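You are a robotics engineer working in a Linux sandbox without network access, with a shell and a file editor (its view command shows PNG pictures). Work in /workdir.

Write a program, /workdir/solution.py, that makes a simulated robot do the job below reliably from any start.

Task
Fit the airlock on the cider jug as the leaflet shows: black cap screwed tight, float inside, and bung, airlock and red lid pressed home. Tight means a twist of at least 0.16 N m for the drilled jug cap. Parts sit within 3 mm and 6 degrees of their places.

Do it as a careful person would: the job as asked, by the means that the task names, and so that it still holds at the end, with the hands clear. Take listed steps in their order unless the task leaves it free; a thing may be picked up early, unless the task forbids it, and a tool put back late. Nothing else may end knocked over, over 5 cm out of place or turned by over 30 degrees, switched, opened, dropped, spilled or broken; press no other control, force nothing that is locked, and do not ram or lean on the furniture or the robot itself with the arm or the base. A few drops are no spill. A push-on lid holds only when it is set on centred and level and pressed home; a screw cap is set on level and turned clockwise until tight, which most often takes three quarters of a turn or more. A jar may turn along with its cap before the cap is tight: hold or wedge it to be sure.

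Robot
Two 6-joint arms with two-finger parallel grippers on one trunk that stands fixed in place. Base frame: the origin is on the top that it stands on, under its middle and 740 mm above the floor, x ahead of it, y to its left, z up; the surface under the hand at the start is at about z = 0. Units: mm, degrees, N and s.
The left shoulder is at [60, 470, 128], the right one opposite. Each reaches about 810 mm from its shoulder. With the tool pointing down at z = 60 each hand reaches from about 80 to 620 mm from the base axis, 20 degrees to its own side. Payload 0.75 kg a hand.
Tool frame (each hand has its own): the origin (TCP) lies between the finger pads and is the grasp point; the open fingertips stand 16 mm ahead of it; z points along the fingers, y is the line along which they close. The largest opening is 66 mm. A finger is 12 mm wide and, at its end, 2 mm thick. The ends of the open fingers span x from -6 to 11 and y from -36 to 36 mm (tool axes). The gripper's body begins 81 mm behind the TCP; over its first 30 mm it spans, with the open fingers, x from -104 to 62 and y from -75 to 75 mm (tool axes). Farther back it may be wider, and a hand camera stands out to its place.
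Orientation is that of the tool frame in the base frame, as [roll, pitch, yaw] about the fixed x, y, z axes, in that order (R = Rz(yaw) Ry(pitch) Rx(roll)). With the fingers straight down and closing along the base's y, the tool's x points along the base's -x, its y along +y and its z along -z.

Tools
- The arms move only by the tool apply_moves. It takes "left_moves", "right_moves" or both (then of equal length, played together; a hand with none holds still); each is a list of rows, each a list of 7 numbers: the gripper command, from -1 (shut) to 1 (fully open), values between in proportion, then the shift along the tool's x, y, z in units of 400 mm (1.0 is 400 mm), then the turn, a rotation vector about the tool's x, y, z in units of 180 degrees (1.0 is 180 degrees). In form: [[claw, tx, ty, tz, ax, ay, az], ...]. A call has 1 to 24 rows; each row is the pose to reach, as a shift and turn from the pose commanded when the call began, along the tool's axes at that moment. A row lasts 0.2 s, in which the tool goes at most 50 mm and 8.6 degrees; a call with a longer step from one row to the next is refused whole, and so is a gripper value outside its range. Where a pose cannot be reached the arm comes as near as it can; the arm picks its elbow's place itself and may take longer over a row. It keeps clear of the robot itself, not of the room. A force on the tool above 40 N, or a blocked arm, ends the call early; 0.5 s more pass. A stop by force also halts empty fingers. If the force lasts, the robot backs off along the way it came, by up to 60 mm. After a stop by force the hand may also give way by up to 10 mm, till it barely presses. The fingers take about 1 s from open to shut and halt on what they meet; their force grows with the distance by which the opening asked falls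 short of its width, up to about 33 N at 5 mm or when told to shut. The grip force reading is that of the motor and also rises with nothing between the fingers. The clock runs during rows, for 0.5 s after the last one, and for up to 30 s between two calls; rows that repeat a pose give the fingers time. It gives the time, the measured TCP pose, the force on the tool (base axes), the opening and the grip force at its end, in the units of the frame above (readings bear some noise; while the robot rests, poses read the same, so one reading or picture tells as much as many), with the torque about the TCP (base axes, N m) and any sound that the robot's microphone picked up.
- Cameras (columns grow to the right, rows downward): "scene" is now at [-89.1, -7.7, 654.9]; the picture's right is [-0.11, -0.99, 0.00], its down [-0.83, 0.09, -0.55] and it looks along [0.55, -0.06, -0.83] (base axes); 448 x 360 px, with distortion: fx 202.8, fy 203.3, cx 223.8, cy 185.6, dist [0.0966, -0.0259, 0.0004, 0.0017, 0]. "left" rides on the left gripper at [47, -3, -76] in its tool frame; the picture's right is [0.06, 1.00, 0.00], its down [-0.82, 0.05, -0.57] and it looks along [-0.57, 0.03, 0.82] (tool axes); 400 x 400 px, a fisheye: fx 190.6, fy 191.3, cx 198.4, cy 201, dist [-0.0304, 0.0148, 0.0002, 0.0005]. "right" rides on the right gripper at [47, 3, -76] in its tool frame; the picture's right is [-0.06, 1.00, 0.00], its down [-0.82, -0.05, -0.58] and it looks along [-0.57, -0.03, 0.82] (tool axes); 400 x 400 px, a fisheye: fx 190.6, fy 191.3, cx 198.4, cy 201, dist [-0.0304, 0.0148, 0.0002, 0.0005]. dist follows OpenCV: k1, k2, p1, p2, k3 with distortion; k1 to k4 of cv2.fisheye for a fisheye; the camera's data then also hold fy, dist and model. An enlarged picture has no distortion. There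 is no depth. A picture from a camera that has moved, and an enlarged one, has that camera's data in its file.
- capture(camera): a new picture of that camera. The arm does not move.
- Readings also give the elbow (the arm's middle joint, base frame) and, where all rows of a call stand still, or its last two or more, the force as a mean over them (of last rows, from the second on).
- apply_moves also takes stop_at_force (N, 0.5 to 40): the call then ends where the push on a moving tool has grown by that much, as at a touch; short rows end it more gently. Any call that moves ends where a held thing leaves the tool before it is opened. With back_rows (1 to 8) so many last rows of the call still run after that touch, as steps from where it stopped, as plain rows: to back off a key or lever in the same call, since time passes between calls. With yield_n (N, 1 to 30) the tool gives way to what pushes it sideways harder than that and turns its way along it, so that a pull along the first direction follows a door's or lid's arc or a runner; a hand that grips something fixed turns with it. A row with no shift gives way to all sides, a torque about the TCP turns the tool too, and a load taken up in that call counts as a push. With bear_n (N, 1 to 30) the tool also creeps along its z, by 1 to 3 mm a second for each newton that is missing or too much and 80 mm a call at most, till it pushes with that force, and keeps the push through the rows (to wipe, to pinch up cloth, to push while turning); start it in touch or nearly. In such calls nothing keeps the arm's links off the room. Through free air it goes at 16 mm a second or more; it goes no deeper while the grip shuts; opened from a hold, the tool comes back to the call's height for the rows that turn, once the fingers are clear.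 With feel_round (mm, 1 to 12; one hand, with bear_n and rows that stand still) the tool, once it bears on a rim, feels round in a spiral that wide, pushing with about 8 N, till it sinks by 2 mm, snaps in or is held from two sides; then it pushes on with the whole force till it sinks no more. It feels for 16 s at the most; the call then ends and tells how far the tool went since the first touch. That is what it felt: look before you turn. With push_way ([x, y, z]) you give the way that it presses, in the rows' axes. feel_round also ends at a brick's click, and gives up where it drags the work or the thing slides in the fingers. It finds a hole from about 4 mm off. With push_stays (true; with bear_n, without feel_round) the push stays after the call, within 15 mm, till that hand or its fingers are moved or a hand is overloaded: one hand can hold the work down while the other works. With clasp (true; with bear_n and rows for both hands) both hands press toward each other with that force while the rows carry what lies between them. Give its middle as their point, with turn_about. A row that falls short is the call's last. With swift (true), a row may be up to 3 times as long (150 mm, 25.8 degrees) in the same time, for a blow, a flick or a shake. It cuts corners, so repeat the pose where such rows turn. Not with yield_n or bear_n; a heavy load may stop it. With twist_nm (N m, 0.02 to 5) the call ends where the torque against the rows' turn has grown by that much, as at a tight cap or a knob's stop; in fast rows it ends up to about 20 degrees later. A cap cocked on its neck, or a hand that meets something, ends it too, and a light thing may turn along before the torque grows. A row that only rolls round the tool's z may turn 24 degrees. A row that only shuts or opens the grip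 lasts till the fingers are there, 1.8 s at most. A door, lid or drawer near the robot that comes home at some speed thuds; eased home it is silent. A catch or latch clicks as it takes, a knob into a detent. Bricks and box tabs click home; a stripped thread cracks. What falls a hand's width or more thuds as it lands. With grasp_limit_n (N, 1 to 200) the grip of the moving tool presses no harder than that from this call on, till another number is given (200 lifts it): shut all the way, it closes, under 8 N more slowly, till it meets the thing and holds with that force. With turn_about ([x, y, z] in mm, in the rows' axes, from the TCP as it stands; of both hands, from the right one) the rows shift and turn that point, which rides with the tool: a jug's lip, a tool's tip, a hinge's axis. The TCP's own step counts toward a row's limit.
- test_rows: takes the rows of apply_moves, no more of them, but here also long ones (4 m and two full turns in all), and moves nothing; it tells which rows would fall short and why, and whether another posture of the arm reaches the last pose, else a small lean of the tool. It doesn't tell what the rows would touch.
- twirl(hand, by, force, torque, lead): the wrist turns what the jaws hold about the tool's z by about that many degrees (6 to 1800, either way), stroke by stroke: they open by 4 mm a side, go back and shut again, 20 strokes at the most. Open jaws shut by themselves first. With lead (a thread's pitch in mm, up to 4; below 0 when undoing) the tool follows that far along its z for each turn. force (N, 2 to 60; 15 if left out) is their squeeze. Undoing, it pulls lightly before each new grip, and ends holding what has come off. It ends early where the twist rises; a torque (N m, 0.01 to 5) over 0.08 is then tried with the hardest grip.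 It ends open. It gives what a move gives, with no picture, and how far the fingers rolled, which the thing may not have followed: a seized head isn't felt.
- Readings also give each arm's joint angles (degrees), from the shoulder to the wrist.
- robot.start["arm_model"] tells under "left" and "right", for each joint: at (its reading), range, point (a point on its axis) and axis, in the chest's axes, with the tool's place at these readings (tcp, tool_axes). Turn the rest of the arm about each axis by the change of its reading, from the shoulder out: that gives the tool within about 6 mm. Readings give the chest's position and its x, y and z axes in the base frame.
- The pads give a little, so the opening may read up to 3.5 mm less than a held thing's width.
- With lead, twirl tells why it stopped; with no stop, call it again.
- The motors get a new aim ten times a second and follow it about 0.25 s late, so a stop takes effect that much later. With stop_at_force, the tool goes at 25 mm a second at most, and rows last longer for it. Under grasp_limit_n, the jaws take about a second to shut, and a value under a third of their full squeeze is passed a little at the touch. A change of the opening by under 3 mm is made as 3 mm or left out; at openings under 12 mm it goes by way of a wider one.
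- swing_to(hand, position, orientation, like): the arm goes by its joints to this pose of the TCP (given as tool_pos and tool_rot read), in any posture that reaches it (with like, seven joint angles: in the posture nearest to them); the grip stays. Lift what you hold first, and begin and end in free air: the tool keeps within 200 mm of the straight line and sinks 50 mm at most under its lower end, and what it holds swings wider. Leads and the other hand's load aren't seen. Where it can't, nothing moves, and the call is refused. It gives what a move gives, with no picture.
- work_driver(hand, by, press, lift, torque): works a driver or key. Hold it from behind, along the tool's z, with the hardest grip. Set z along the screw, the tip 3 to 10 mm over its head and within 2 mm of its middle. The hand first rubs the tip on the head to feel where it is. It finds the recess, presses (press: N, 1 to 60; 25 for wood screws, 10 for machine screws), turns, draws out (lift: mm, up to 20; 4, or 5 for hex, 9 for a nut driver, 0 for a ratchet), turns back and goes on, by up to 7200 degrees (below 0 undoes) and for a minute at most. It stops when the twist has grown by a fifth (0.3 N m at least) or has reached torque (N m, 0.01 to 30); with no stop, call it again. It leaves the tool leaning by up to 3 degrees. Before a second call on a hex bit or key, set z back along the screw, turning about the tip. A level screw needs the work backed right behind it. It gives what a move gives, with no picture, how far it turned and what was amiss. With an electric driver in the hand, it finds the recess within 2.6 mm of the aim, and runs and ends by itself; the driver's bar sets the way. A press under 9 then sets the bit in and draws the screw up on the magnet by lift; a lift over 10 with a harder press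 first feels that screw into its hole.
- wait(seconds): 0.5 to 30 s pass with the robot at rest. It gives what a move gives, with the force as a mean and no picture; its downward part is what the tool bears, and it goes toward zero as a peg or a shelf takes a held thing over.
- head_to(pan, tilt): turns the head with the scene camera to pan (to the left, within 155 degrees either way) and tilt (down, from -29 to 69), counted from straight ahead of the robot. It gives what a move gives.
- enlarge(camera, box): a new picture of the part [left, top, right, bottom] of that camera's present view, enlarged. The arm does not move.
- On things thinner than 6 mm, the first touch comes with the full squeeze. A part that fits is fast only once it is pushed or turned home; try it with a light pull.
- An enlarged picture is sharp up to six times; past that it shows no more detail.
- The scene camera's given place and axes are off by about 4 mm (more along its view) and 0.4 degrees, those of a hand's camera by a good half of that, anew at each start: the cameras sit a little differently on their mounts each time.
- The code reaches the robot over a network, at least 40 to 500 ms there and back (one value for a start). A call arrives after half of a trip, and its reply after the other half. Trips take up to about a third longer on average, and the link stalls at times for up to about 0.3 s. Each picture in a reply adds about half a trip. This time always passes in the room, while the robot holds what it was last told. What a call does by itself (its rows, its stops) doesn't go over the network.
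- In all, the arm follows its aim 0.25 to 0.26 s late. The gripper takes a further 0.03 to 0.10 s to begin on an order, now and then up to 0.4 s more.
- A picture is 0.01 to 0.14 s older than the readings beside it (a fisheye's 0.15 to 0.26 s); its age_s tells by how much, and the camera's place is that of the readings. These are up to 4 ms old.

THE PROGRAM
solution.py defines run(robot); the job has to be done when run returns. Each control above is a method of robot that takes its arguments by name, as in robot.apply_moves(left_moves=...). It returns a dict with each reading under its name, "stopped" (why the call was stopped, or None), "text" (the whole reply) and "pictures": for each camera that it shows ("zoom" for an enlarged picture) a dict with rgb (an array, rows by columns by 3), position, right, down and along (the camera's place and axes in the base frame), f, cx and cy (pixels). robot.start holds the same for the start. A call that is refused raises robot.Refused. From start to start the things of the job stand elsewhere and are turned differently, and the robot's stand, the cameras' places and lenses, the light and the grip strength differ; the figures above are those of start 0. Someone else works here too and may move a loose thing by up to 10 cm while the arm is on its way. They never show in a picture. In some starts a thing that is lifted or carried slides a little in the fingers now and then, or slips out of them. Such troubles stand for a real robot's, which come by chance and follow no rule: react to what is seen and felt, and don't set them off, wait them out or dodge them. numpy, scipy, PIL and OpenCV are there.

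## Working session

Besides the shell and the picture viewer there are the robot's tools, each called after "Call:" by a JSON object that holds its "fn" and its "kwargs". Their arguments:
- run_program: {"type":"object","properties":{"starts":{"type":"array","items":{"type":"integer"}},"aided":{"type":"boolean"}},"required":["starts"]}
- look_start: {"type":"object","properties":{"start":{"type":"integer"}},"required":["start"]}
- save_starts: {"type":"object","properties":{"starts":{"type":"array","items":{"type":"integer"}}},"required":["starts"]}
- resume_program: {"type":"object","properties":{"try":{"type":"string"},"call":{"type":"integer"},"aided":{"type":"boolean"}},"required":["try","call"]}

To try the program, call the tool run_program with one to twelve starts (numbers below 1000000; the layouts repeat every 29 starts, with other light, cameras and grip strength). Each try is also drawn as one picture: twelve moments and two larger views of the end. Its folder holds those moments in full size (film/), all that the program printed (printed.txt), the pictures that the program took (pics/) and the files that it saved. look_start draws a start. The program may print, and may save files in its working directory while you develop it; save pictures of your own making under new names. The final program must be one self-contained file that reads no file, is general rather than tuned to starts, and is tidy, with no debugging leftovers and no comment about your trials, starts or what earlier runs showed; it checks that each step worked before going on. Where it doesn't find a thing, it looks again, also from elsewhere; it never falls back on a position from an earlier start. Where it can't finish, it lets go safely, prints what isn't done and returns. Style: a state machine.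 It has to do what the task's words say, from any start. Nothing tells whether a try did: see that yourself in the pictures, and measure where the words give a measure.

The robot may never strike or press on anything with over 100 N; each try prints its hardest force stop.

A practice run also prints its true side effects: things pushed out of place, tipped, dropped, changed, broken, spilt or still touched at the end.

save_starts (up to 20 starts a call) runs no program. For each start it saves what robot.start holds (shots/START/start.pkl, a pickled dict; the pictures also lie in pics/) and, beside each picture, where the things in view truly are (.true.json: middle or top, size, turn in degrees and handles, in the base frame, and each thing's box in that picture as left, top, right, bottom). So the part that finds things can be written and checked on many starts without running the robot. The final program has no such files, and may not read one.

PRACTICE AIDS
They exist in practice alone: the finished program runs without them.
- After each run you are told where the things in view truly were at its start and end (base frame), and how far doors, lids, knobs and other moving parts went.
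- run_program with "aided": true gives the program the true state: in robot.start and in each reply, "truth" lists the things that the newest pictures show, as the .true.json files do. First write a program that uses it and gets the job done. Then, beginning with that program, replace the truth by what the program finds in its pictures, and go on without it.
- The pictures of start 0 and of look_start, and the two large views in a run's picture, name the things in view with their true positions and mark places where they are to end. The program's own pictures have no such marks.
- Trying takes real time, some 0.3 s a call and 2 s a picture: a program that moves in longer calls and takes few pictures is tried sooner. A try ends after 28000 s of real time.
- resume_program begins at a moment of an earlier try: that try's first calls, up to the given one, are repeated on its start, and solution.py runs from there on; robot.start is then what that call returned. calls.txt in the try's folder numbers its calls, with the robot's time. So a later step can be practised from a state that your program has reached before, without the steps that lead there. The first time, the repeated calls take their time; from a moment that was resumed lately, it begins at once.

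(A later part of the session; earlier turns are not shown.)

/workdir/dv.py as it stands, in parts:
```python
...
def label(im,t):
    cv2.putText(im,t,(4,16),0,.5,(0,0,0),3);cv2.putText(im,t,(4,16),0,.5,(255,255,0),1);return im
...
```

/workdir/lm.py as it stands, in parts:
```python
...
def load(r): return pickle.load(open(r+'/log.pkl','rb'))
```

```bash
cd /workdir && cat src/g_job.py
```

```text
# ---------------------------------------------------------------- the job

HOVER = 55.                       # how far over a part the hand first looks at it
SPINS = np.arange(0., 360., 10.)
RELAY = 2.5                       # the cost of setting a part down on its way
TWIST = .28                       # N m more than a free cap takes: it is tight with room to spare
PRESS = 32.                       # N: seats any push fit, and stays under the arm's overload stop


def tool_rotation(pitch):
    """The fingers lean from straight down toward +x, with the camera on the lower side."""
    return about('y', -pitch) @ np.diag([-1., 1., -1.])


def standing_grip(part, pitch):
    """The tool's pose in the frame of a standing part: its axis runs through the fingers' lower corner."""
    rotation = tool_rotation(pitch)
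    corner, tip = rotation @ [8.6, 0, 16], rotation @ [8.6 - 5 * max(0, 1 - pitch / 45), 0, 16]
    return pose([-tip[0], 0, part.low - corner[2]], rotation)


def lying_grip(part, pitch):
    """The tool's pose in the frame of a lying part: the fingertips reach 9 mm past its axis."""
    rotation = tool_rotation(pitch)
    return pose(part.waist * UP - rotation @ [3, 0, 7], rotation)


def lies(where):
    return abs(where[2, 2]) < .7


def resting(part, centre, axis):
    """The pose of a part that rests with its middle at a place and its axis about as given."""
    if abs(axis[2]) < .7:
        rotation = about('z', np.degrees(np.arctan2(axis[1], axis[0]))) @ about('y', 90)
    else:
        rotation = np.eye(3)
    return pose(centre - rotation[:, 2] * part.shape.middle, rotation)


class Job:
    """The state machine. Each state is a method that gives the name of the next one."""

    def __init__(self, robot):
        self.robot = robot
        self.arms = [Arm(robot, side) for side in ('left', 'right')]
        self.where = {}             # each thing's pose, as last seen
        self.surveyed = {}          # each thing's pose, as the survey found it
        self.clutter = UNSEEN
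        self.done = []              # the parts that are fitted
        self.grip = None            # the tool's pose in the frame of the part to be picked
        self.held = None            # the held part's pose in the tool frame

    @property
    def part(self):
        return PARTS[len(self.done)]

    @property
    def width(self):
        return 2 * self.part.shape.radius

    @property
    def wide(self):
        """The opening with which the fingers go round the part."""
        return min(self.width + 20, WIDEST)

    def seat(self, part):
        return raised(self.where[JUG], part.seat)

    def obstacles(self, *without):
        cylinders = ROBOT + self.clutter
        for thing, where in self.where.items():
            if thing not in without:
                cylinders = cylinders + cylinders_of(thing, self.seat(thing) if thing in self.done else where)
        return cylinders

    # moving about

    def travel(self, arm, goal):
        load = balls_of(self.part, self.held) if self.held is not None and arm is self.arm else ()
        if not arm.follow(route(arm, goal, self.obstacles(self.part if load else None), load)):
            raise Trouble('the hand was stopped on its way')
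        arm.confirm_aim()

    def park(self, arm):
        goal = np.array([np.sign(arm.shoulder[1]) * 30, -35, 95, 0, 105, 0])
        if np.abs(arm.aim - goal).max() > 3:
            self.travel(arm, goal)

    def hover(self, tool):
        """Bring the working hand to a pose, with the other one out of the way."""
        for arm in self.arms:
            if arm is not self.arm:
                self.park(arm)
        self.travel(self.arm, command_for(self.arm.solve(tool)))

    # seeing with the hand

    def sight(self, thing, shape, guess, reach):
        """Where the working hand sees a thing that should be near a guess."""
        arm = self.arm
        view = arm.look([(shape, guess)], reach)
        covers = [] if self.held is None else [(self.part.shape, arm.tool @ self.held)]
        tilt = .7 + np.sqrt(np.diag(arm.doubt)[3:5].max())
        seen, quality = view.locate(shape, guess, (reach, reach, .7 * reach), tilt, covers)
        if quality < .5:
            raise Trouble(f'the {thing.name} is not where it was')
        return seen

    def sight_part(self, reach):
        part = self.part
        seen = self.sight(part, part.shape, self.where[part], reach)
        seen = self.arm.learn(seen, self.surveyed[part], part.shape.middle)
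        self.where[part] = resting(part, put(seen, part.shape.middle * UP)[0], seen[:3, 2])

    def sight_jug(self, reach):
        """Find the jug by the topmost thing on it."""
        top = [JUG, *[part for part in self.done if part is not FLOAT]][-1]
        shape = NECK if top is JUG else top.shape
        seen = self.sight(top, shape, self.seat(top), reach)
        seen = self.arm.learn(seen, raised(self.surveyed[JUG], top.seat), shape.top)
        self.where[JUG] = pose(put(seen, shape.top * UP)[0] - (top.seat + shape.top) * UP)

    def sight_fitted(self, reach):
        """Find the part that has been set on the jug, and how far it stands over its seat."""
        part = self.part
        seen = self.sight(part, part.shape, raised(self.seat(part), self.proud), reach)
        x, y, z = put(seen, part.shape.top * UP)[0]
        self.proud = z - part.shape.top - self.seat(part)[2, 3]
        self.where[JUG] = pose([x, y, self.where[JUG][2, 3]])

    def sight_load(self):
        """Find how the part sits in the fingers."""
        arm, shape = self.arm, self.part.shape
        if not .6 * self.width < arm.gap < self.width + 3:
            self.held = None
            raise Trouble(f'the {self.part.name} is not in the fingers')
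        view = arm.look([(shape, arm.tool @ self.held)], 10)
        seen, quality = view.locate(shape, arm.tool @ self.held, (6, 6, 6), 5)
        if quality < .4:
            raise Trouble(f'the {self.part.name} sits badly in the fingers')
        self.held = inv(arm.tool) @ seen

    # planning

    def grips(self, where):
        """The ways to take the part at a pose, each with a cost: (cost, grip, spins)."""
        if lies(where):
            return [(((pitch - 62) / 30) ** 2, lying_grip(self.part, pitch), np.array([0., -10, 10])) for pitch in (55, 62, 70, 80, 90)]
        return [(((pitch - 40) / 25) ** 2, standing_grip(self.part, pitch), SPINS) for pitch in range(25, 56, 5)]

    def easiest(self, arm, where, grip, spins, rise, *without):
        costs = awkwardness(arm, where @ spin(spins) @ grip, rise, self.obstacles(*without), self.wide)
        return costs.min(), spin(spins[costs.argmin()]) @ grip

    def fitting(self, arm, grip):
        """The cost of bringing the part home by a grip, and the tool's pose on the seated part."""
        mouth = raised(self.seat(self.part), self.part.entry - min(self.part.entry, 18))
        return self.easiest(arm, mouth, grip, SPINS, 45, *self.done, self.part)

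    def direct_ways(self, where):
        for arm in self.arms:
            for cost, grip, spins in self.grips(where):
                taking, turned = self.easiest(arm, where, grip, spins, HOVER, self.part)
                if np.isfinite(taking):
                    yield cost + taking + self.fitting(arm, grip)[0], arm, turned, None

    def relays(self, where):
        """Ways to set the part down at a free place from which a hand can bring it home."""
        part = self.part
        spots = grid(np.arange(150, 451, 50), span(200, 50), [put(where, part.shape.middle * UP)[0, 2]])
        spots = spots[gaps(spots * [1, 1, 0], self.obstacles(part)) > part.shape.middle + 50]
        axes = about('z', np.arange(0, 360, 30)) @ [1, 0, 0] if lies(where) else [UP]
        places = np.array([resting(part, spot, axis) for spot in spots for axis in axes])
        onward, bring = [], []
        for arm in self.arms:
            for cost, grip, spins in self.grips(where):
                there = awkwardness(arm, places[:, None] @ spin(spins) @ grip, HOVER, self.obstacles(part), self.wide).min(1)
                taking, turned = self.easiest(arm, where, grip, spins, HOVER, part)
                onward.append(cost + there + self.fitting(arm, grip)[0])
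                bring.append((cost + there + taking, arm, turned))
        for costs, arm, grip in bring:
            costs = costs + np.min(onward, 0) + RELAY
            yield costs.min(), arm, grip, places[costs.argmin()]

    # the states

    def plan(self):
        if len(self.done) == len(PARTS):
            return 'finish'
        ways = list(self.direct_ways(self.where[self.part]))
        if min([way[0] for way in ways], default=np.inf) > RELAY:
            ways += self.relays(self.where[self.part])
        cost, arm, self.grip, self.stopover = min(ways, key=lambda way: way[0])
        if not np.isfinite(cost):
            raise Trouble(f'no hand can bring the {self.part.name} to the jug')
        self.arm = arm
        return 'pick'

    def pick(self):
        arm, part = self.arm, self.part
        arm.opening = WIDEST if arm.mount is None else self.wide
        self.hover(raised(self.where[part] @ self.grip, HOVER))
        if arm.mount is None:
            arm.measure_mount()
        self.sight_part(24)
        arm.opening = self.wide
        arm.steer(raised(self.where[part] @ self.grip, 26))
        self.sight_part(8)
        arm.settle(self.where[part] @ self.grip)
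        self.held = inv(arm.tool) @ self.where[part]
        arm.set_opening(0)
        arm.rise(HOVER)
        self.sight_load()
        return 'carry' if self.stopover is None else 'put_down'

    def put_down(self):
        arm, part, place = self.arm, self.part, self.stopover
        spins = np.array([0.]) if lies(place) else SPINS
        grip = self.easiest(arm, place, upright_grip(self.held), spins, HOVER, part)[1]
        self.hover(raised(place @ grip, HOVER))
        self.sight_load()
        self.goal = place @ grip @ self.held
        arm.settle(self.over_goal(12))
        self.lower(-12)
        self.bear(0)
        landed = arm.tool @ self.held
        self.where[part] = self.surveyed[part] = resting(part, put(landed, part.shape.middle * UP)[0], landed[:3, 2])
        self.let_go()
        self.park(arm)
        return 'plan'

    def carry(self):
        cost, grip = self.fitting(self.arm, upright_grip(self.held))
        self.goal = self.seat(self.part) @ grip @ self.held
        self.hover(self.over_goal(self.part.entry + 30))
        self.aim_at_jug(20)
        return 'set_on'

    def aim_at_jug(self, reach):
        self.sight_jug(reach)
        self.goal[:3, 3] = self.seat(self.part)[:3, 3]

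    def over_goal(self, height):
        """The tool pose that holds the part straight over its goal."""
        return raised(self.goal, height) @ inv(self.held)

    def height(self):
        """How far the held part is over its goal."""
        return (self.arm.tool @ self.held - self.goal)[2, 3]

    def set_on(self):
        arm, part = self.arm, self.part
        self.sight_load()
        arm.settle(self.over_goal(part.entry + 12))
        self.aim_at_jug(6)
        arm.settle(self.over_goal(part.entry + 4), .5)
        self.aim_at_jug(4)
        arm.settle(self.over_goal(part.entry + 2), .5)
        if part is not FLOAT:
            self.lower(-5)
        self.twists = []
        return part.fixing

    def screw(self):
        """Turn the cap clockwise as far as the arm can, or until it is tight."""
        arm, tight = self.arm, False
        for angle in range(0, 360, 15):
            caps = pose((arm.tool @ self.held)[:3, 3], about('z', -angle - np.array([0, 5, 10, 15.])) @ self.goal[:3, :3])
            tools = caps @ inv(self.held)
            postures = arm.solve(tools)
            if tight or not np.isfinite(awkwardness(arm, tools[-1:], 25, self.obstacles(CAP), self.wide)[0]):
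                break
            way = np.clip((postures[-1] - postures[0]) / .5, -1, 1)
            arm.play([command_for(posture, way) - arm.giving(5 * UP) for posture in postures[1:]])
            self.twists.append(arm.torque[2])
            tight = len(self.twists) > 8 and np.mean(self.twists[-2:]) > np.median(self.twists) + TWIST
        self.bear(0)
        self.proud = self.height()
        self.let_go()
        return 'inspect' if tight else 'regrip'

    def regrip(self):
        """Take the cap anew, where the longest clockwise stroke begins."""
        arm, strokes = self.arm, []
        for pitch in range(0, 61, 10):
            grips = spin(SPINS) @ standing_grip(CAP, pitch)
            costs = awkwardness(arm, self.seat(CAP) @ grips, 35, self.obstacles(CAP), self.wide)
            lengths = [np.argmin(np.r_[np.roll(costs[::-1], k + 1) < 2.2, False]) for k in range(len(SPINS))]
            strokes.append((max(lengths), grips[np.argmax(lengths)]))
        grip = max(strokes, key=lambda stroke: stroke[0])[1]
        self.hover(raised(self.seat(CAP) @ grip, self.proud + 30))
        self.sight_fitted(12)
        self.goal = self.seat(CAP)
        arm.settle(raised(self.goal @ grip, self.proud))
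        self.held = inv(arm.tool) @ raised(self.goal, self.proud)
        arm.set_opening(0)
        return 'screw'

    def press(self):
        self.bear(PRESS)
        self.proud = self.height()
        self.bear(0)
        self.let_go()
        return 'inspect'

    def let_in(self):
        self.arm.settle(self.over_goal(FLOAT.entry - FLOAT.low + 2))
        self.proud = 0
        self.let_go()
        return 'inspect'

    def inspect(self):
        if self.part is not FLOAT:
            self.sight_fitted(8)
        self.done.append(self.part)
        return 'plan'

    def finish(self):
        for arm in self.arms:
            self.park(arm)

    def lower(self, deepest):
        """Let the held part down in small steps until something bears it."""
        owed = 0
        while owed < 3.5 and self.height() > deepest:
            before = self.height()
            self.arm.steer(self.over_goal(before - 2))
            owed = max(0, owed + 1.7 - (before - self.height()))

    def bear(self, force):
        """Push down with a force until it is reached and the hand sinks no more."""
        for _ in range(14):
            before = self.arm.tool[2, 3]
            self.arm.push(force)
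            if abs(self.arm.force[2] - force) < 2 and abs(self.arm.tool[2, 3] - before) < .4:
                break

    def let_go(self, rise=30):
        self.arm.set_opening(self.wide)
        self.held = None
        self.arm.rise(rise)


def upright_grip(held):
    """The tool's pose in the frame of a held part, spun so that the fingers lean toward +x."""
    grip = inv(held)
    return spin(np.degrees(np.arctan2(grip[0, 1], grip[1, 1]))) @ grip
```

```bash
cd /workdir && cat dev.py dv.py exp_full.py exp_tiles.py fits.py tr.py
```

```text
"""development harness: logging, overlays, truth survey, checkpoints"""
import sys,pickle,time,os
import airlock
from dv import *
class Spy:
    def __init__(s,robot,n=0):
        s.r=robot;s.start=robot.start;s.Refused=robot.Refused;s.n=n;s.log=[];s.truth={};s.note(robot.start)
    def note(s,rep):
        for t in rep.get('truth') or []: s.truth[t['name']]=t
        if rep.get('clock') is not None: s.clock=rep['clock']
    def __getattr__(s,name):
        f=getattr(s.r,name)
        def g(**k):
            rep=f(**k);s.n+=1;s.note(rep)
            s.log.append((s.n,name,k,{a:b for a,b in rep.items() if a not in('pictures','text')}))
            if rep.get('stopped'): print(f'   !! call {s.n} stopped:',rep['stopped'])
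            if 'sound' in rep.get('text','') or 'heard' in rep.get('text',''): print(f'   !! call {s.n}',[l for l in rep['text'].split('\n') if 'sound' in l or 'heard' in l])
            return rep
        return g
FITS=[];SPY=[None]
def shape_name(shape):
    for t in [JUG,*PARTS]:
        if t.shape is shape: return t.name
    return 'neck' if shape is NECK else 'other'
_locate=View.locate
def locate(self,shape,guess,reach,tilt,covers=(),**k):
    T,q=_locate(self,shape,guess,reach,tilt,covers,**k)
    d=put(T,shape.middle*UP)[0]-put(guess,shape.middle*UP)[0]
    if SPY[0] is not None:
        print(f'   fit#{len(FITS)} {shape_name(shape)} q={q:.2f} shift',d.round(1),'tilt',np.degrees(T[:3,2]-guess[:3,2]).round(1))
        FITS.append(dict(n=SPY[0].n,pic=self.picture,camera=self.camera,name=shape_name(shape),guess=guess,T=T,q=q,reach=reach,tilt=tilt,covers=[(shape_name(a),b) for a,b in covers]))
    return T,q
View.locate=locate
def save(job):
    pickle.dump(dict(fits=FITS,calls=job.robot.log),open('log.pkl','wb'))
class Pickler(pickle.Pickler):
    def persistent_id(s,o):
        if isinstance(o,Spy): return 'spy'
        if isinstance(o,Thing): return o.name
def checkpoint(job,state):
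    with open(f'cp_{job.robot.n:03d}_{state}.pkl','wb') as f: Pickler(f).dump((job.__dict__,state,job.robot.n,job.robot.start,job.robot.truth))
def restore(cls,robot,path):
    spy=Spy(robot);SPY[0]=spy
    class U(pickle.Unpickler):
        def persistent_load(s,i): return spy if i=='spy' else {t.name:t for t in [JUG,*PARTS]}[i]
    job=cls.__new__(cls);job.__dict__,state,spy.n,spy.start,spy.truth=U(open(path,'rb')).load()
    return job,state
def truth_survey(job):
    for n,t in job.robot.truth.items():
        if n in NAMES and NAMES[n] not in job.done:
            T=truepose(t);th=NAMES[n];job.where[th]=job.surveyed[th]=resting(th,put(T,th.shape.middle*UP)[0],T[:3,2])
    job.clutter=[]
    for n,t in job.robot.truth.items():
        c=np.array(t['centre'])
        if n=='airlock block': job.clutter.append((c[0],c[1],48,26))
        if n=='scrumpy bottle': job.clutter.append((c[0],c[1],40,250))
        if n=='leaflet':
            R=about('z',t['yaw'])
            for a in np.arange(-180,181,45): job.clutter+=[(*(c+R@[a,-56,0])[:2],42,110),(*(c+R@[a,0,0])[:2],50,265)]
from airlock import *
from lm import load,grid as tiles
import time,pickle,sys,glob
np.set_printoptions(precision=2,suppress=True,linewidth=220)
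def draw(view,items,scale=1.5,covers=(),gamma=.8):
    im=cv2.resize((255*(view.rgb/255)**gamma).astype(np.uint8),None,fx=scale,fy=scale,interpolation=cv2.INTER_CUBIC)
    for i,(shape,T) in enumerate(items):
        P,U,N=view.outline(shape,T,[*covers,*items[:i],*items[i+1:]] if not isinstance(shape,Fingers) else (),6)
        for u in U: cv2.circle(im,tuple(int(k) for k in np.round((u+.5)*scale-.5)),1,[(0,255,0),(0,0,255),(255,0,255)][i%3],-1)
    return im
def label(im,t):
    cv2.putText(im,t,(4,16),0,.5,(0,0,0),3);cv2.putText(im,t,(4,16),0,.5,(255,255,0),1);return im
NAMES={'cider jug':JUG,'drilled jug cap':CAP,'rubber bung':BUNG,'airlock':AIRLOCK,'airlock float':FLOAT,'airlock lid':LID}
def truepose(t):
    R=about('z',t['yaw'])@about('y',-t['tilt']) if t['tilt']>20 else np.eye(3)
    return pose(np.array(t['centre'])-R[:,2]*t['size'][2]/2,R)
import sys; sys.path.insert(0,'/workdir')
from dev import *
class X(Job):
    def say(s,tag):
        a=s.arm;print(f'{tag:10s} {a.side[0]} c{s.robot.n} t{s.robot.clock:.0f}','gap',a.gap,'F',a.force,'T',a.torque,'q',a.joints.round(0),*(('off',(a.tool@s.held-s.goal)[:3,3].round(1)) if s.held is not None and hasattr(s,'goal') else ()))
    def scene(s,tag):
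        s.robot.capture(camera='scene');print('   truth',tag,[(n[-6:],t['centre'],t['yaw'],t['tilt']) for n,t in s.robot.truth.items() if n=='cider jug' or NAMES.get(n) is s.part])
    def bear(s,force):
        for _ in range(14):
            before=s.arm.tool[2,3];s.arm.push(force);s.say(f'  bear{force:.0f}')
            if abs(s.arm.force[2]-force)<2 and abs(s.arm.tool[2,3]-before)<.4: break
    def inspect(s):
        print('   felt proud',s.proud,'twists',np.round(s.twists,2));s.scene('fitted');r=Job.inspect(s);print('   seen proud',s.proud);return r
def run(robot):
    job=X(Spy(robot));SPY[0]=job.robot;truth_survey(job)
    try:
        for a in job.arms: job.park(a)
        job.robot.head_to(pan=0,tilt=56)
        P=[job.robot.capture(camera='scene')['pictures']['scene']];truth_survey(job);T=dict(job.robot.truth)
        for x in (74,174,274):
            for y in (90,185): P.append(job.robot.enlarge(camera='scene',box=[x-12,y,x+112,y+100])['pictures']['zoom'])
        pickle.dump((P,T),open('tiles.pkl','wb'))
        state='plan'
        while state:
            checkpoint(job,state);job.say('> '+state);state=getattr(job,state)()
    except Trouble as e: print('TROUBLE',e)
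    finally: save(job)
import sys; sys.path.insert(0,'/workdir')
from dev import *
def run(robot):
    job=Job(Spy(robot))
    for a in job.arms: job.park(a)
    job.robot.head_to(pan=0,tilt=56)
    P=[job.robot.capture(camera='scene')['pictures']['scene']]
    for x in (24,154,284):
        for y in (92,196): P.append(job.robot.enlarge(camera='scene',box=[x,y,x+140,y+112])['pictures']['zoom'])
    pickle.dump((P,dict(job.robot.truth)),open('tiles.pkl','wb'))
from dv import *
SH={t.name:t.shape for t in [JUG,*PARTS]};SH['neck']=NECK
def show(run,idx=None,cols=5,scale=.95,out='pics/m.png'):
    F=load(run)['fits'];ims=[]
    for i in (idx if idx is not None else range(len(F))):
        f=F[i];v=View(f['pic'],f['camera'])
        ims.append(label(draw(v,[(SH[f['name']],f['T'])] if f['name'] in SH else [],scale,[(SH[a],b) for a,b in f['covers']]),f"#{i} c{f['n']} {f['name']} {f['q']:.2f}"))
    tiles(ims,cols,out)
if __name__=='__main__':
    show(sys.argv[1],eval(sys.argv[2]) if len(sys.argv)>2 else None,*[eval(a) for a in sys.argv[3:]])
from dv import *
r=sys.argv[1];a,b=int(sys.argv[2]),int(sys.argv[3])
L=load(r)['calls']
for n,name,k,rep in L:
    if not a<=n<=b: continue
    s='left' if 'left_moves' in k or k.get('camera')=='left' or k.get('hand')=='left' else 'right'
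    if name in('enlarge','capture'): print(n,name,k);continue
    rows=np.array(k.get(s+'_moves',[[0]*7]))
    q=np.array(rep[s+'_joint angles'])
    print(n,name[:5],s[0],f"t{rep['clock']:.1f}",len(rows),'last',(rows[-1,1:4]*400).round(1),(rows[-1,4:]*180).round(1),'gap',rep.get(s+'_opening'),'pos',rep.get(s+'_tool_pos'),'q',q[[0,1,3,4,5,6]],'F',rep[s+'_wrist_force'])
```

Call:
{"fn": "run_program", "kwargs": {"starts": [128,129,130,131,132,133,134,135,136]}}

```text
start 128: the program ran to its end; ended at 11 s after 12 calls; force stops 0; side effects: none; picture: runs/016_start128/film.png
truly, at the start (base frame, mm): cider jug middle [425.0, -59.0, 116.0], turned 136.0 degrees; airlock float middle [141.0, -211.0, 18.0], turned -169.0 degrees; drilled jug cap middle [197.0, 252.0, 8.0], turned -163.0 degrees; rubber bung middle [105.0, -10.0, 13.0], turned 160.0 degrees; airlock middle [335.0, 85.0, 18.0], turned 15.0 degrees; airlock lid middle [264.0, -15.0, 7.0], turned 46.0 degrees; airlock block middle [250.0, -170.0, 13.0], turned -90.0 degrees
truly, at the end (base frame, mm): cider jug middle [425.0, -59.0, 116.0], turned 136.0 degrees; airlock float middle [141.0, -211.0, 18.0], turned -169.0 degrees; drilled jug cap middle [197.0, 252.0, 8.0], turned -163.0 degrees; rubber bung middle [105.0, -10.0, 13.0], turned 160.0 degrees; airlock middle [335.0, 85.0, 18.0], turned 15.0 degrees; airlock lid middle [264.0, -15.0, 7.0], turned 46.0 degrees

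start 129: the program ran to its end; ended at 10 s after 12 calls; force stops 0; side effects: none; picture: runs/016_start129/film.png
truly, at the start (base frame, mm): cider jug middle [374.0, 158.0, 116.0], turned 145.0 degrees; airlock float middle [194.0, -53.0, 18.0], turned -4.0 degrees; drilled jug cap middle [148.0, 185.0, 8.0], turned 124.0 degrees; rubber bung middle [241.0, 210.0, 13.0], turned 82.0 degrees; airlock middle [225.0, 69.0, 18.0], turned -58.0 degrees; airlock lid middle [289.0, -105.0, 7.0], turned 5.0 degrees; leaflet middle [610.0, 319.0, 133.0], turned -90.0 degrees; scrumpy bottle middle [640.0, -500.0, 125.0], turned -76.0 degrees; scrumpy bottle middle [620.0, -600.0, 125.0], turned -101.0 degrees; airlock block middle [200.0, -170.0, 13.0], turned -90.0 degrees
truly, at the end (base frame, mm): cider jug middle [374.0, 158.0, 116.0], turned 145.0 degrees; airlock float middle [194.0, -53.0, 18.0], turned -4.0 degrees; drilled jug cap middle [148.0, 185.0, 8.0], turned 124.0 degrees; rubber bung middle [241.0, 210.0, 13.0], turned 82.0 degrees; airlock middle [225.0, 69.0, 18.0], turned -58.0 degrees; airlock lid middle [289.0, -105.0, 7.0], turned 5.0 degrees

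start 130: the program ran to its end; ended at 11 s after 12 calls; force stops 0; side effects: none; picture: runs/016_start130/film.png
truly, at the start (base frame, mm): cider jug middle [369.0, 113.0, 116.0], turned 3.0 degrees; airlock float middle [234.0, -110.0, 18.0], turned 131.0 degrees; drilled jug cap middle [264.0, -45.0, 8.0], turned -157.0 degrees; rubber bung middle [265.0, 218.0, 13.0], turned -130.0 degrees; airlock middle [408.0, -47.0, 18.0], turned 67.0 degrees; airlock lid middle [415.0, -169.0, 7.0], turned 29.0 degrees; airlock block middle [250.0, -220.0, 13.0], turned -90.0 degrees; leaflet middle [605.0, 146.0, 133.0], turned -85.0 degrees
truly, at the end (base frame, mm): cider jug middle [369.0, 113.0, 116.0], turned 3.0 degrees; airlock float middle [234.0, -110.0, 18.0], turned 131.0 degrees; drilled jug cap middle [264.0, -45.0, 8.0], turned -157.0 degrees; rubber bung middle [265.0, 218.0, 13.0], turned -130.0 degrees; airlock middle [408.0, -47.0, 18.0], turned 67.0 degrees; airlock lid middle [415.0, -169.0, 7.0], turned 29.0 degrees

start 131: the program ran to its end; ended at 11 s after 12 calls; force stops 0; side effects: none; picture: runs/016_start131/film.png
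truly, at the start (base frame, mm): cider jug middle [247.0, 96.0, 116.0], turned -18.0 degrees; airlock float middle [246.0, -280.0, 18.0], turned 152.0 degrees; drilled jug cap middle [88.0, 212.0, 8.0], turned -139.0 degrees; rubber bung middle [355.0, 268.0, 13.0], turned 16.0 degrees; airlock middle [271.0, -46.0, 18.0], turned -3.0 degrees; airlock lid middle [517.0, -68.0, 7.0], turned -93.0 degrees; leaflet middle [540.0, 263.0, 133.0], turned -95.0 degrees; scrumpy bottle middle [670.0, -550.0, 125.0], turned -101.0 degrees
truly, at the end (base frame, mm): cider jug middle [247.0, 96.0, 116.0], turned -18.0 degrees; airlock float middle [246.0, -280.0, 18.0], turned 152.0 degrees; drilled jug cap middle [88.0, 212.0, 8.0], turned -139.0 degrees; rubber bung middle [355.0, 268.0, 13.0], turned 16.0 degrees; airlock middle [271.0, -46.0, 18.0], turned -3.0 degrees; airlock lid middle [517.0, -68.0, 7.0], turned -93.0 degrees

start 132: the program ran to its end; ended at 12 s after 12 calls; force stops 0; side effects: none; picture: runs/016_start132/film.png
truly, at the start (base frame, mm): cider jug middle [321.0, 67.0, 116.0], turned 168.0 degrees; airlock float middle [232.0, -262.0, 18.0], turned 177.0 degrees; drilled jug cap middle [138.0, 290.0, 8.0], turned -71.0 degrees; rubber bung middle [292.0, 326.0, 13.0], turned 108.0 degrees; airlock middle [68.0, 144.0, 18.0], turned 4.0 degrees; airlock lid middle [202.0, -11.0, 7.0], turned -10.0 degrees; leaflet middle [482.0, 425.0, 133.0], turned -78.0 degrees; scrumpy bottle middle [570.0, -550.0, 125.0], turned -101.0 degrees; scrumpy bottle middle [590.0, -450.0, 125.0], turned -76.0 degrees
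truly, at the end (base frame, mm): cider jug middle [321.0, 67.0, 116.0], turned 168.0 degrees; airlock float middle [232.0, -262.0, 18.0], turned 177.0 degrees; drilled jug cap middle [138.0, 290.0, 8.0], turned -71.0 degrees; rubber bung middle [292.0, 326.0, 13.0], turned 108.0 degrees; airlock middle [68.0, 144.0, 18.0], turned 4.0 degrees; airlock lid middle [202.0, -11.0, 7.0], turned -10.0 degrees; leaflet middle [482.0, 425.0, 133.0], turned -78.0 degrees; scrumpy bottle middle [570.0, -550.0, 125.0], turned -101.0 degrees

start 133: the program ran to its end; ended at 11 s after 12 calls; force stops 0; side effects: none; picture: runs/016_start133/film.png
truly, at the start (base frame, mm): cider jug middle [369.0, 131.0, 116.0], turned 117.0 degrees; airlock float middle [227.0, -181.0, 18.0], turned -100.0 degrees; drilled jug cap middle [181.0, 173.0, 8.0], turned -69.0 degrees; rubber bung middle [352.0, 408.0, 13.0], turned 47.0 degrees; airlock middle [309.0, -172.0, 18.0], turned 78.0 degrees; airlock lid middle [390.0, -149.0, 7.0], turned -115.0 degrees; airlock block middle [250.0, -20.0, 13.0], turned -90.0 degrees
truly, at the end (base frame, mm): cider jug middle [369.0, 131.0, 116.0], turned 117.0 degrees; airlock float middle [227.0, -181.0, 18.0], turned -100.0 degrees; drilled jug cap middle [181.0, 173.0, 8.0], turned -69.0 degrees; rubber bung middle [352.0, 408.0, 13.0], turned 47.0 degrees; airlock middle [309.0, -172.0, 18.0], turned 78.0 degrees; airlock lid middle [390.0, -149.0, 7.0], turned -115.0 degrees

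start 134: the program ran to its end; ended at 11 s after 12 calls; force stops 0; side effects: none; picture: runs/016_start134/film.png
truly, at the start (base frame, mm): cider jug middle [339.0, -64.0, 116.0], turned -104.0 degrees; airlock float middle [227.0, 43.0, 18.0], turned 54.0 degrees; drilled jug cap middle [116.0, 5.0, 8.0], turned -7.0 degrees; rubber bung middle [152.0, 143.0, 13.0], turned 98.0 degrees; airlock middle [219.0, -382.0, 18.0], turned -135.0 degrees; airlock lid middle [159.0, -98.0, 7.0], turned -120.0 degrees; leaflet middle [507.0, 390.0, 133.0], turned -92.0 degrees; airlock block middle [200.0, -220.0, 13.0], turned -90.0 degrees; scrumpy bottle middle [640.0, -550.0, 125.0], turned -76.0 degrees
truly, at the end (base frame, mm): cider jug middle [339.0, -64.0, 116.0], turned -104.0 degrees; airlock float middle [227.0, 43.0, 18.0], turned 54.0 degrees; drilled jug cap middle [116.0, 5.0, 8.0], turned -7.0 degrees; rubber bung middle [152.0, 143.0, 13.0], turned 98.0 degrees; airlock middle [219.0, -382.0, 18.0], turned -135.0 degrees; airlock lid middle [159.0, -98.0, 7.0], turned -120.0 degrees; leaflet middle [507.0, 390.0, 133.0], turned -92.0 degrees

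start 135: the program ran to its end; ended at 17 s after 12 calls; force stops 0; side effects: none; picture: runs/016_start135/film.png
truly, at the start (base frame, mm): cider jug middle [325.0, -22.0, 116.0], turned 15.0 degrees; airlock float middle [186.0, -153.0, 18.0], turned -146.0 degrees; drilled jug cap middle [149.0, 95.0, 8.0], turned 154.0 degrees; rubber bung middle [330.0, 281.0, 13.0], turned -140.0 degrees; airlock middle [91.0, -137.0, 18.0], turned -133.0 degrees; airlock lid middle [345.0, -231.0, 7.0], turned -61.0 degrees; airlock block middle [250.0, -220.0, 13.0], turned -90.0 degrees; leaflet middle [556.0, 165.0, 133.0], turned -89.0 degrees
truly, at the end (base frame, mm): cider jug middle [325.0, -22.0, 116.0], turned 15.0 degrees; airlock float middle [186.0, -153.0, 18.0], turned -146.0 degrees; drilled jug cap middle [149.0, 95.0, 8.0], turned 154.0 degrees; rubber bung middle [330.0, 281.0, 13.0], turned -140.0 degrees; airlock middle [91.0, -137.0, 18.0], turned -133.0 degrees; airlock lid middle [345.0, -231.0, 7.0], turned -61.0 degrees

start 136: the program ran to its end; ended at 9 s after 12 calls; force stops 0; side effects: none; picture: runs/016_start136/film.png
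truly, at the start (base frame, mm): cider jug middle [261.0, 58.0, 116.0], turned 6.0 degrees; airlock float middle [184.0, -352.0, 18.0], turned -57.0 degrees; drilled jug cap middle [70.0, 214.0, 8.0], turned 126.0 degrees; rubber bung middle [282.0, 196.0, 13.0], turned 11.0 degrees; airlock middle [105.0, 61.0, 18.0], turned 82.0 degrees; airlock lid middle [50.0, -103.0, 7.0], turned 172.0 degrees; scrumpy bottle middle [640.0, -500.0, 125.0], turned -76.0 degrees; scrumpy bottle middle [620.0, -600.0, 125.0], turned -101.0 degrees; leaflet middle [548.0, 186.0, 133.0], turned -83.0 degrees; airlock block middle [200.0, -170.0, 13.0], turned -90.0 degrees
truly, at the end (base frame, mm): cider jug middle [261.0, 58.0, 116.0], turned 6.0 degrees; airlock float middle [184.0, -352.0, 18.0], turned -57.0 degrees; drilled jug cap middle [70.0, 214.0, 8.0], turned 126.0 degrees; rubber bung middle [282.0, 196.0, 13.0], turned 11.0 degrees; airlock middle [105.0, 61.0, 18.0], turned 82.0 degrees; airlock lid middle [50.0, -103.0, 7.0], turned 172.0 degrees
```

Call:
{"fn": "run_program", "kwargs": {"starts": [137,138,139,140,141,142,143,144]}}

```text
start 137: the program ran to its end; ended at 13 s after 12 calls; force stops 0; side effects: none; picture: runs/017_start137/film.png
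truly, at the start (base frame, mm): cider jug middle [386.0, 78.0, 116.0], turned 16.0 degrees; airlock float middle [355.0, -54.0, 18.0], turned 4.0 degrees; drilled jug cap middle [192.0, 76.0, 8.0], turned -146.0 degrees; rubber bung middle [193.0, 220.0, 13.0], turned 93.0 degrees; airlock middle [277.0, -109.0, 18.0], turned -99.0 degrees; airlock lid middle [348.0, -181.0, 7.0], turned 74.0 degrees; airlock block middle [250.0, -220.0, 13.0], turned -90.0 degrees; leaflet middle [630.0, 162.0, 133.0], turned -93.0 degrees
truly, at the end (base frame, mm): cider jug middle [386.0, 78.0, 116.0], turned 16.0 degrees; airlock float middle [355.0, -54.0, 18.0], turned 4.0 degrees; drilled jug cap middle [192.0, 76.0, 8.0], turned -146.0 degrees; rubber bung middle [193.0, 220.0, 13.0], turned 93.0 degrees; airlock middle [277.0, -109.0, 18.0], turned -99.0 degrees; airlock lid middle [348.0, -181.0, 7.0], turned 74.0 degrees

start 138: the program ran to its end; ended at 8 s after 12 calls; force stops 0; side effects: none; picture: runs/017_start138/film.png
truly, at the start (base frame, mm): cider jug middle [333.0, 111.0, 116.0], turned -84.0 degrees; airlock float middle [315.0, -172.0, 18.0], turned 13.0 degrees; drilled jug cap middle [68.0, 182.0, 8.0], turned -135.0 degrees; rubber bung middle [415.0, 236.0, 13.0], turned 51.0 degrees; airlock middle [163.0, 26.0, 18.0], turned 35.0 degrees; airlock lid middle [93.0, -103.0, 7.0], turned -61.0 degrees; scrumpy bottle middle [620.0, -550.0, 125.0], turned -101.0 degrees; leaflet middle [568.0, 376.0, 133.0], turned -85.0 degrees; scrumpy bottle middle [640.0, -450.0, 125.0], turned -76.0 degrees
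truly, at the end (base frame, mm): cider jug middle [333.0, 111.0, 116.0], turned -84.0 degrees; airlock float middle [315.0, -172.0, 18.0], turned 13.0 degrees; drilled jug cap middle [68.0, 182.0, 8.0], turned -135.0 degrees; rubber bung middle [415.0, 236.0, 13.0], turned 51.0 degrees; airlock middle [163.0, 26.0, 18.0], turned 35.0 degrees; airlock lid middle [93.0, -103.0, 7.0], turned -61.0 degrees

start 139: the program ran to its end; ended at 9 s after 12 calls; force stops 0; side effects: none; picture: runs/017_start139/film.png
truly, at the start (base frame, mm): cider jug middle [377.0, -375.0, 116.0], turned -166.0 degrees; airlock float middle [397.0, -134.0, 18.0], turned -133.0 degrees; drilled jug cap middle [151.0, 149.0, 8.0], turned -166.0 degrees; rubber bung middle [340.0, -50.0, 13.0], turned 180.0 degrees; airlock middle [399.0, 101.0, 18.0], turned 97.0 degrees; airlock lid middle [217.0, 61.0, 7.0], turned -1.0 degrees; airlock block middle [250.0, -220.0, 13.0], turned -90.0 degrees
truly, at the end (base frame, mm): cider jug middle [377.0, -375.0, 116.0], turned -166.0 degrees; airlock float middle [397.0, -134.0, 18.0], turned -133.0 degrees; drilled jug cap middle [151.0, 149.0, 8.0], turned -166.0 degrees; rubber bung middle [340.0, -50.0, 13.0], turned 180.0 degrees; airlock middle [399.0, 101.0, 18.0], turned 97.0 degrees; airlock lid middle [217.0, 61.0, 7.0], turned -1.0 degrees

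start 140: the program ran to its end; ended at 15 s after 12 calls; force stops 0; side effects: none; picture: runs/017_start140/film.png
truly, at the start (base frame, mm): cider jug middle [190.0, 18.0, 116.0], turned 64.0 degrees; airlock float middle [305.0, -136.0, 18.0], turned 115.0 degrees; drilled jug cap middle [327.0, 152.0, 8.0], turned -52.0 degrees; rubber bung middle [100.0, 225.0, 13.0], turned -127.0 degrees; airlock middle [357.0, -227.0, 18.0], turned 111.0 degrees; airlock lid middle [270.0, -282.0, 7.0], turned 40.0 degrees; airlock block middle [150.0, -220.0, 13.0], turned -90.0 degrees; leaflet middle [531.0, 223.0, 133.0], turned -82.0 degrees
truly, at the end (base frame, mm): cider jug middle [190.0, 18.0, 116.0], turned 64.0 degrees; airlock float middle [305.0, -136.0, 18.0], turned 115.0 degrees; drilled jug cap middle [327.0, 152.0, 8.0], turned -52.0 degrees; rubber bung middle [100.0, 225.0, 13.0], turned -127.0 degrees; airlock middle [357.0, -227.0, 18.0], turned 111.0 degrees; airlock lid middle [270.0, -282.0, 7.0], turned 40.0 degrees; scrumpy bottle middle [570.0, -650.0, 125.0], turned -101.0 degrees

start 141: the program ran to its end; ended at 9 s after 12 calls; force stops 0; side effects: none; picture: runs/017_start141/film.png
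truly, at the start (base frame, mm): cider jug middle [246.0, 326.0, 116.0], turned 127.0 degrees; airlock float middle [47.0, -95.0, 18.0], turned 84.0 degrees; drilled jug cap middle [200.0, 142.0, 8.0], turned -102.0 degrees; rubber bung middle [321.0, 36.0, 13.0], turned 63.0 degrees; airlock middle [277.0, -355.0, 18.0], turned -80.0 degrees; airlock lid middle [114.0, -299.0, 7.0], turned -121.0 degrees; leaflet middle [557.0, 361.0, 133.0], turned -91.0 degrees; scrumpy bottle middle [590.0, -500.0, 125.0], turned -76.0 degrees; scrumpy bottle middle [570.0, -600.0, 125.0], turned -101.0 degrees
truly, at the end (base frame, mm): cider jug middle [246.0, 326.0, 116.0], turned 127.0 degrees; airlock float middle [47.0, -95.0, 18.0], turned 84.0 degrees; drilled jug cap middle [200.0, 142.0, 8.0], turned -102.0 degrees; rubber bung middle [321.0, 36.0, 13.0], turned 63.0 degrees; airlock middle [277.0, -355.0, 18.0], turned -80.0 degrees; airlock lid middle [114.0, -299.0, 7.0], turned -121.0 degrees; scrumpy bottle middle [570.0, -600.0, 125.0], turned -101.0 degrees

start 142: the program ran to its end; ended at 11 s after 12 calls; force stops 0; side effects: none; picture: runs/017_start142/film.png
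truly, at the start (base frame, mm): cider jug middle [169.0, -128.0, 116.0], turned -175.0 degrees; airlock float middle [317.0, -51.0, 18.0], turned 12.0 degrees; drilled jug cap middle [221.0, 112.0, 8.0], turned 109.0 degrees; rubber bung middle [301.0, -103.0, 13.0], turned 108.0 degrees; airlock middle [375.0, -145.0, 18.0], turned 87.0 degrees; airlock lid middle [364.0, -275.0, 7.0], turned 124.0 degrees; airlock block middle [200.0, -270.0, 13.0], turned -90.0 degrees; leaflet middle [572.0, 115.0, 133.0], turned -80.0 degrees
truly, at the end (base frame, mm): cider jug middle [169.0, -128.0, 116.0], turned -175.0 degrees; airlock float middle [317.0, -51.0, 18.0], turned 12.0 degrees; drilled jug cap middle [221.0, 112.0, 8.0], turned 109.0 degrees; rubber bung middle [301.0, -103.0, 13.0], turned 108.0 degrees; airlock middle [375.0, -145.0, 18.0], turned 87.0 degrees; airlock lid middle [364.0, -275.0, 7.0], turned 124.0 degrees

start 143: the program ran to its end; ended at 12 s after 12 calls; force stops 0; side effects: none; picture: runs/017_start143/film.png
truly, at the start (base frame, mm): cider jug middle [332.0, -14.0, 116.0], turned -162.0 degrees; airlock float middle [260.0, -305.0, 18.0], turned 94.0 degrees; drilled jug cap middle [399.0, 133.0, 8.0], turned 74.0 degrees; rubber bung middle [122.0, 49.0, 13.0], turned 29.0 degrees; airlock middle [475.0, -230.0, 18.0], turned 77.0 degrees; airlock lid middle [56.0, -134.0, 7.0], turned 69.0 degrees; airlock block middle [250.0, -220.0, 13.0], turned -90.0 degrees; leaflet middle [591.0, 222.0, 133.0], turned -102.0 degrees
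truly, at the end (base frame, mm): cider jug middle [332.0, -14.0, 116.0], turned -162.0 degrees; airlock float middle [260.0, -305.0, 18.0], turned 94.0 degrees; drilled jug cap middle [399.0, 133.0, 8.0], turned 74.0 degrees; rubber bung middle [122.0, 49.0, 13.0], turned 29.0 degrees; airlock middle [475.0, -230.0, 18.0], turned 77.0 degrees; airlock lid middle [56.0, -134.0, 7.0], turned 69.0 degrees

start 144: the program ran to its end; ended at 10 s after 12 calls; force stops 0; side effects: none; picture: runs/017_start144/film.png
truly, at the start (base frame, mm): cider jug middle [261.0, -6.0, 116.0], turned 84.0 degrees; airlock float middle [-4.0, -252.0, 18.0], turned 46.0 degrees; drilled jug cap middle [148.0, -64.0, 8.0], turned -69.0 degrees; rubber bung middle [289.0, 122.0, 13.0], turned -156.0 degrees; airlock middle [317.0, -299.0, 18.0], turned 65.0 degrees; airlock lid middle [284.0, -194.0, 7.0], turned -106.0 degrees; leaflet middle [461.0, 305.0, 133.0], turned -95.0 degrees; airlock block middle [150.0, -220.0, 13.0], turned -90.0 degrees
truly, at the end (base frame, mm): cider jug middle [261.0, -6.0, 116.0], turned 84.0 degrees; airlock float middle [-4.0, -252.0, 18.0], turned 46.0 degrees; drilled jug cap middle [148.0, -64.0, 8.0], turned -69.0 degrees; rubber bung middle [289.0, 122.0, 13.0], turned -156.0 degrees; airlock middle [317.0, -299.0, 18.0], turned 65.0 degrees; airlock lid middle [284.0, -194.0, 7.0], turned -106.0 degrees; scrumpy bottle middle [570.0, -650.0, 125.0], turned -101.0 degrees; leaflet middle [461.0, 305.0, 133.0], turned -95.0 degrees
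```

```bash
cd /workdir && ls runs | grep -E '^01[567]' | wc -l && cat lm.py && python3 -c "
import pickle,glob
P,T=pickle.load(open('runs/015_start116/tiles.pkl','rb'))
for p in P: print({k:(v.shape if k=='rgb' else v) for k,v in p.items()})
print(T.keys()); print(T)
"; cat runs/016_start128/calls.txt
```

```text
29
import pickle,sys,numpy as np
from PIL import Image
def grid(ims,cols,out='pics/m.png',scale=1):
    w=max(i.shape[1] for i in ims);h=max(i.shape[0] for i in ims)
    M=Image.new('RGB',(w*cols,h*((len(ims)+cols-1)//cols)))
    for k,i in enumerate(ims): M.paste(Image.fromarray(i),(w*(k%cols),h*(k//cols)))
    if scale!=1: M=M.resize((int(M.width*scale),int(M.height*scale)),Image.LANCZOS)
    M.save(out)
def load(r): return pickle.load(open(r+'/log.pkl','rb'))
{'position': array([-8.830e+01, -1.000e-01,  6.553e+02]), 'right': array([-8.e-04, -1.e+00,  0.e+00]), 'down': array([-8.294e-01,  6.000e-04, -5.586e-01]), 'along': array([ 5.586e-01, -4.000e-04, -8.294e-01]), 'f': 179.8, 'cx': 223.8, 'cy': 185.6, 'fy': 180.3, 'dist': array([ 0.0966, -0.0259,  0.0004,  0.0017,  0.    ]), 'model': 'radial', 'age_s': 0.103, 'rgb': (360, 448, 3)}
{'position': array([-8.830e+01, -1.000e-01,  6.553e+02]), 'right': array([-7.e-04, -1.e+00,  0.e+00]), 'down': array([-8.294e-01,  6.000e-04, -5.586e-01]), 'along': array([ 5.586e-01, -4.000e-04, -8.294e-01]), 'f': 592.3, 'cx': 627.5, 'cy': 298.6, 'age_s': 0.11, 'rgb': (358, 448, 3)}
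{'position': array([-8.830e+01, -1.000e-01,  6.553e+02]), 'right': array([-7.e-04, -1.e+00,  0.e+00]), 'down': array([-8.294e-01,  6.000e-04, -5.586e-01]), 'along': array([ 5.586e-01, -4.000e-04, -8.294e-01]), 'f': 600.5, 'cx': 631.9, 'cy': -32.3, 'age_s': 0.116, 'rgb': (358, 448, 3)}
{'position': array([-8.830e+01, -1.000e-01,  6.553e+02]), 'right': array([-7.e-04, -1.e+00,  0.e+00]), 'down': array([-8.294e-01,  6.000e-04, -5.586e-01]), 'along': array([ 5.586e-01, -4.000e-04, -8.294e-01]), 'f': 583.9, 'cx': 223.7, 'cy': 297.5, 'age_s': 0.109, 'rgb': (358, 448, 3)}
{'position': array([-8.830e+01, -1.000e-01,  6.553e+02]), 'right': array([-7.e-04, -1.e+00,  0.e+00]), 'down': array([-8.294e-01,  6.000e-04, -5.586e-01]), 'along': array([ 5.586e-01, -4.000e-04, -8.294e-01]), 'f': 583.6, 'cx': 223.7, 'cy': -28.3, 'age_s': 0.105, 'rgb': (358, 448, 3)}
{'position': array([-8.830e+01, -1.000e-01,  6.553e+02]), 'right': array([-7.e-04, -1.e+00,  0.e+00]), 'down': array([-8.294e-01,  6.000e-04, -5.586e-01]), 'along': array([ 5.586e-01, -4.000e-04, -8.294e-01]), 'f': 593.6, 'cx': -178.4, 'cy': 298.5, 'age_s': 0.098, 'rgb': (358, 448, 3)}
{'position': array([-8.830e+01, -1.000e-01,  6.553e+02]), 'right': array([-7.e-04, -1.e+00,  0.e+00]), 'down': array([-8.294e-01,  6.000e-04, -5.586e-01]), 'along': array([ 5.586e-01, -4.000e-04, -8.294e-01]), 'f': 601.4, 'cx': -182.5, 'cy': -32.1, 'age_s': 0.114, 'rgb': (358, 448, 3)}
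dict_keys(['cider jug', 'airlock float', 'drilled jug cap', 'rubber bung', 'airlock', 'airlock lid', 'airlock block'])
{'cider jug': {'name': 'cider jug', 'centre': [387.0, 188.0, 116.0], 'size': [126.0, 126.0, 232.0], 'yaw': 100.0, 'tilt': 0, 'foot_top_z': [0.0, 232.0]}, 'airlock float': {'name': 'airlock float', 'centre': [357.0, -224.0, 18.0], 'size': [24.0, 24.0, 36.0], 'yaw': 42.0, 'tilt': 0, 'foot_top_z': [0.0, 36.0]}, 'drilled jug cap': {'name': 'drilled jug cap', 'centre': [92.0, 63.0, 8.0], 'size': [42.0, 42.0, 16.0], 'yaw': -71.0, 'tilt': 0, 'foot_top_z': [0.0, 16.0]}, 'rubber bung': {'name': 'rubber bung', 'centre': [268.0, 137.0, 13.0], 'size': [27.0, 27.0, 26.0], 'yaw': -5.0, 'tilt': 0, 'foot_top_z': [0.0, 26.0]}, 'airlock': {'name': 'airlock', 'centre': [158.0, -282.0, 18.0], 'size': [36.0, 36.0, 96.0], 'yaw': 76.0, 'tilt': 90, 'foot_top_z': [0.0, 36.0]}, 'airlock lid': {'name': 'airlock lid', 'centre': [167.0, 106.0, 7.0], 'size': [42.0, 42.0, 13.0], 'yaw': 0.0, 'tilt': 0, 'foot_top_z': [0.0, 13.0]}, 'airlock block': {'name': 'airlock block', 'centre': [200.0, -120.0, 13.0], 'size': [70.0, 70.0, 26.0], 'yaw': -90.0, 'tilt': 0, 'foot_top_z': [0.0, 26.0]}}
1 3.4 s apply_moves
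2 4.2 s swing_to
3 8.2 s apply_moves
4 9.0 s swing_to
5 10.2 s head_to
6 10.2 s capture
7 10.3 s enlarge
8 10.4 s enlarge
9 10.4 s enlarge
10 10.5 s enlarge
11 10.6 s enlarge
12 10.7 s enlarge
```

```bash
cd /workdir && cat > sv0.py <<'E'
from dv import *
def data():
    for r in sorted(glob.glob('runs/01[567]_start*')):
        P,T=pickle.load(open(r+'/tiles.pkl','rb'));yield int(r.split('start')[1]),P,T
def mosaic(tiles):
    f=np.mean([t['f'] for t in tiles])
    corners=np.array([(np.array(c)-[t['cx'],t['cy']])*f/t['f'] for t in tiles for c in((0,0),t['rgb'].shape[1::-1])])
    low=corners.min(0);size=tuple((corners.max(0)-low).astype(int))
    rgb=np.zeros((size[1],size[0],3),np.uint8)
    for t in tiles:
        s=f/t['f'];M=np.array([[s,0,-low[0]-s*t['cx']],[0,s,-low[1]-s*t['cy']]])
        cv2.warpAffine(t['rgb'],M,size,rgb,cv2.INTER_LINEAR,cv2.BORDER_TRANSPARENT)
    return dict(tiles[0],rgb=rgb,f=f,cx=-low[0],cy=-low[1])
if __name__=='__main__':
    ims=[]
    for n,P,T in data():
        m=mosaic(P[1:]);print(n,P[0]['f'],m['rgb'].shape,np.median(m['rgb'][300:600,400:900].reshape(-1,3),0));ims.append(label(m['rgb'].copy(),str(n)))
    for k in range(0,29,6): tiles(ims[k:k+6],2,f'pics/mos{k}.png',.75)
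E
python3 sv0.py
```

```text
116 179.8 (694, 1253, 3) [205. 171. 119.]
117 175.5 (694, 1252, 3) [215. 181. 129.]
118 193.9 (693, 1254, 3) [179. 146.  99.]
119 230.8 (693, 1258, 3) [208. 169. 111.]
120 179.2 (693, 1252, 3) [223. 208. 154.]
121 182.6 (693, 1253, 3) [173. 155. 117.]
122 188.7 (693, 1253, 3) [221. 171. 105.]
123 180.8 (694, 1252, 3) [195. 149.  96.]
124 193.5 (693, 1254, 3) [213. 186. 139.]
125 184.1 (693, 1253, 3) [202. 156. 100.]
126 202.6 (693, 1255, 3) [204. 169. 109.]
127 210.6 (693, 1256, 3) [206. 162. 101.]
128 201.4 (693, 1255, 3) [214. 183. 130.]
129 209.6 (693, 1256, 3) [206. 174. 122.]
130 186.2 (693, 1253, 3) [219. 181. 120.]
131 196.6 (693, 1254, 3) [208. 175. 117.]
132 176.6 (694, 1252, 3) [206. 151.  98.]
133 201.2 (693, 1255, 3) [243. 213. 169.]
134 227.4 (692, 1258, 3) [193. 150.  95.]
135 187.6 (694, 1253, 3) [201. 178. 133.]
136 176.4 (694, 1252, 3) [189. 147.  92.]
137 164.0 (694, 1251, 3) [234. 202. 149.]
138 201.2 (693, 1255, 3) [194. 146.  90.]
139 163.7 (694, 1251, 3) [207. 157.  96.]
140 211.4 (693, 1256, 3) [200. 174. 123.]
141 224.7 (693, 1257, 3) [193. 150.  98.]
142 214.7 (693, 1257, 3) [192. 147.  93.]
143 173.7 (694, 1252, 3) [189. 147.  97.]
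144 164.1 (694, 1251, 3) [212. 174. 113.]
```

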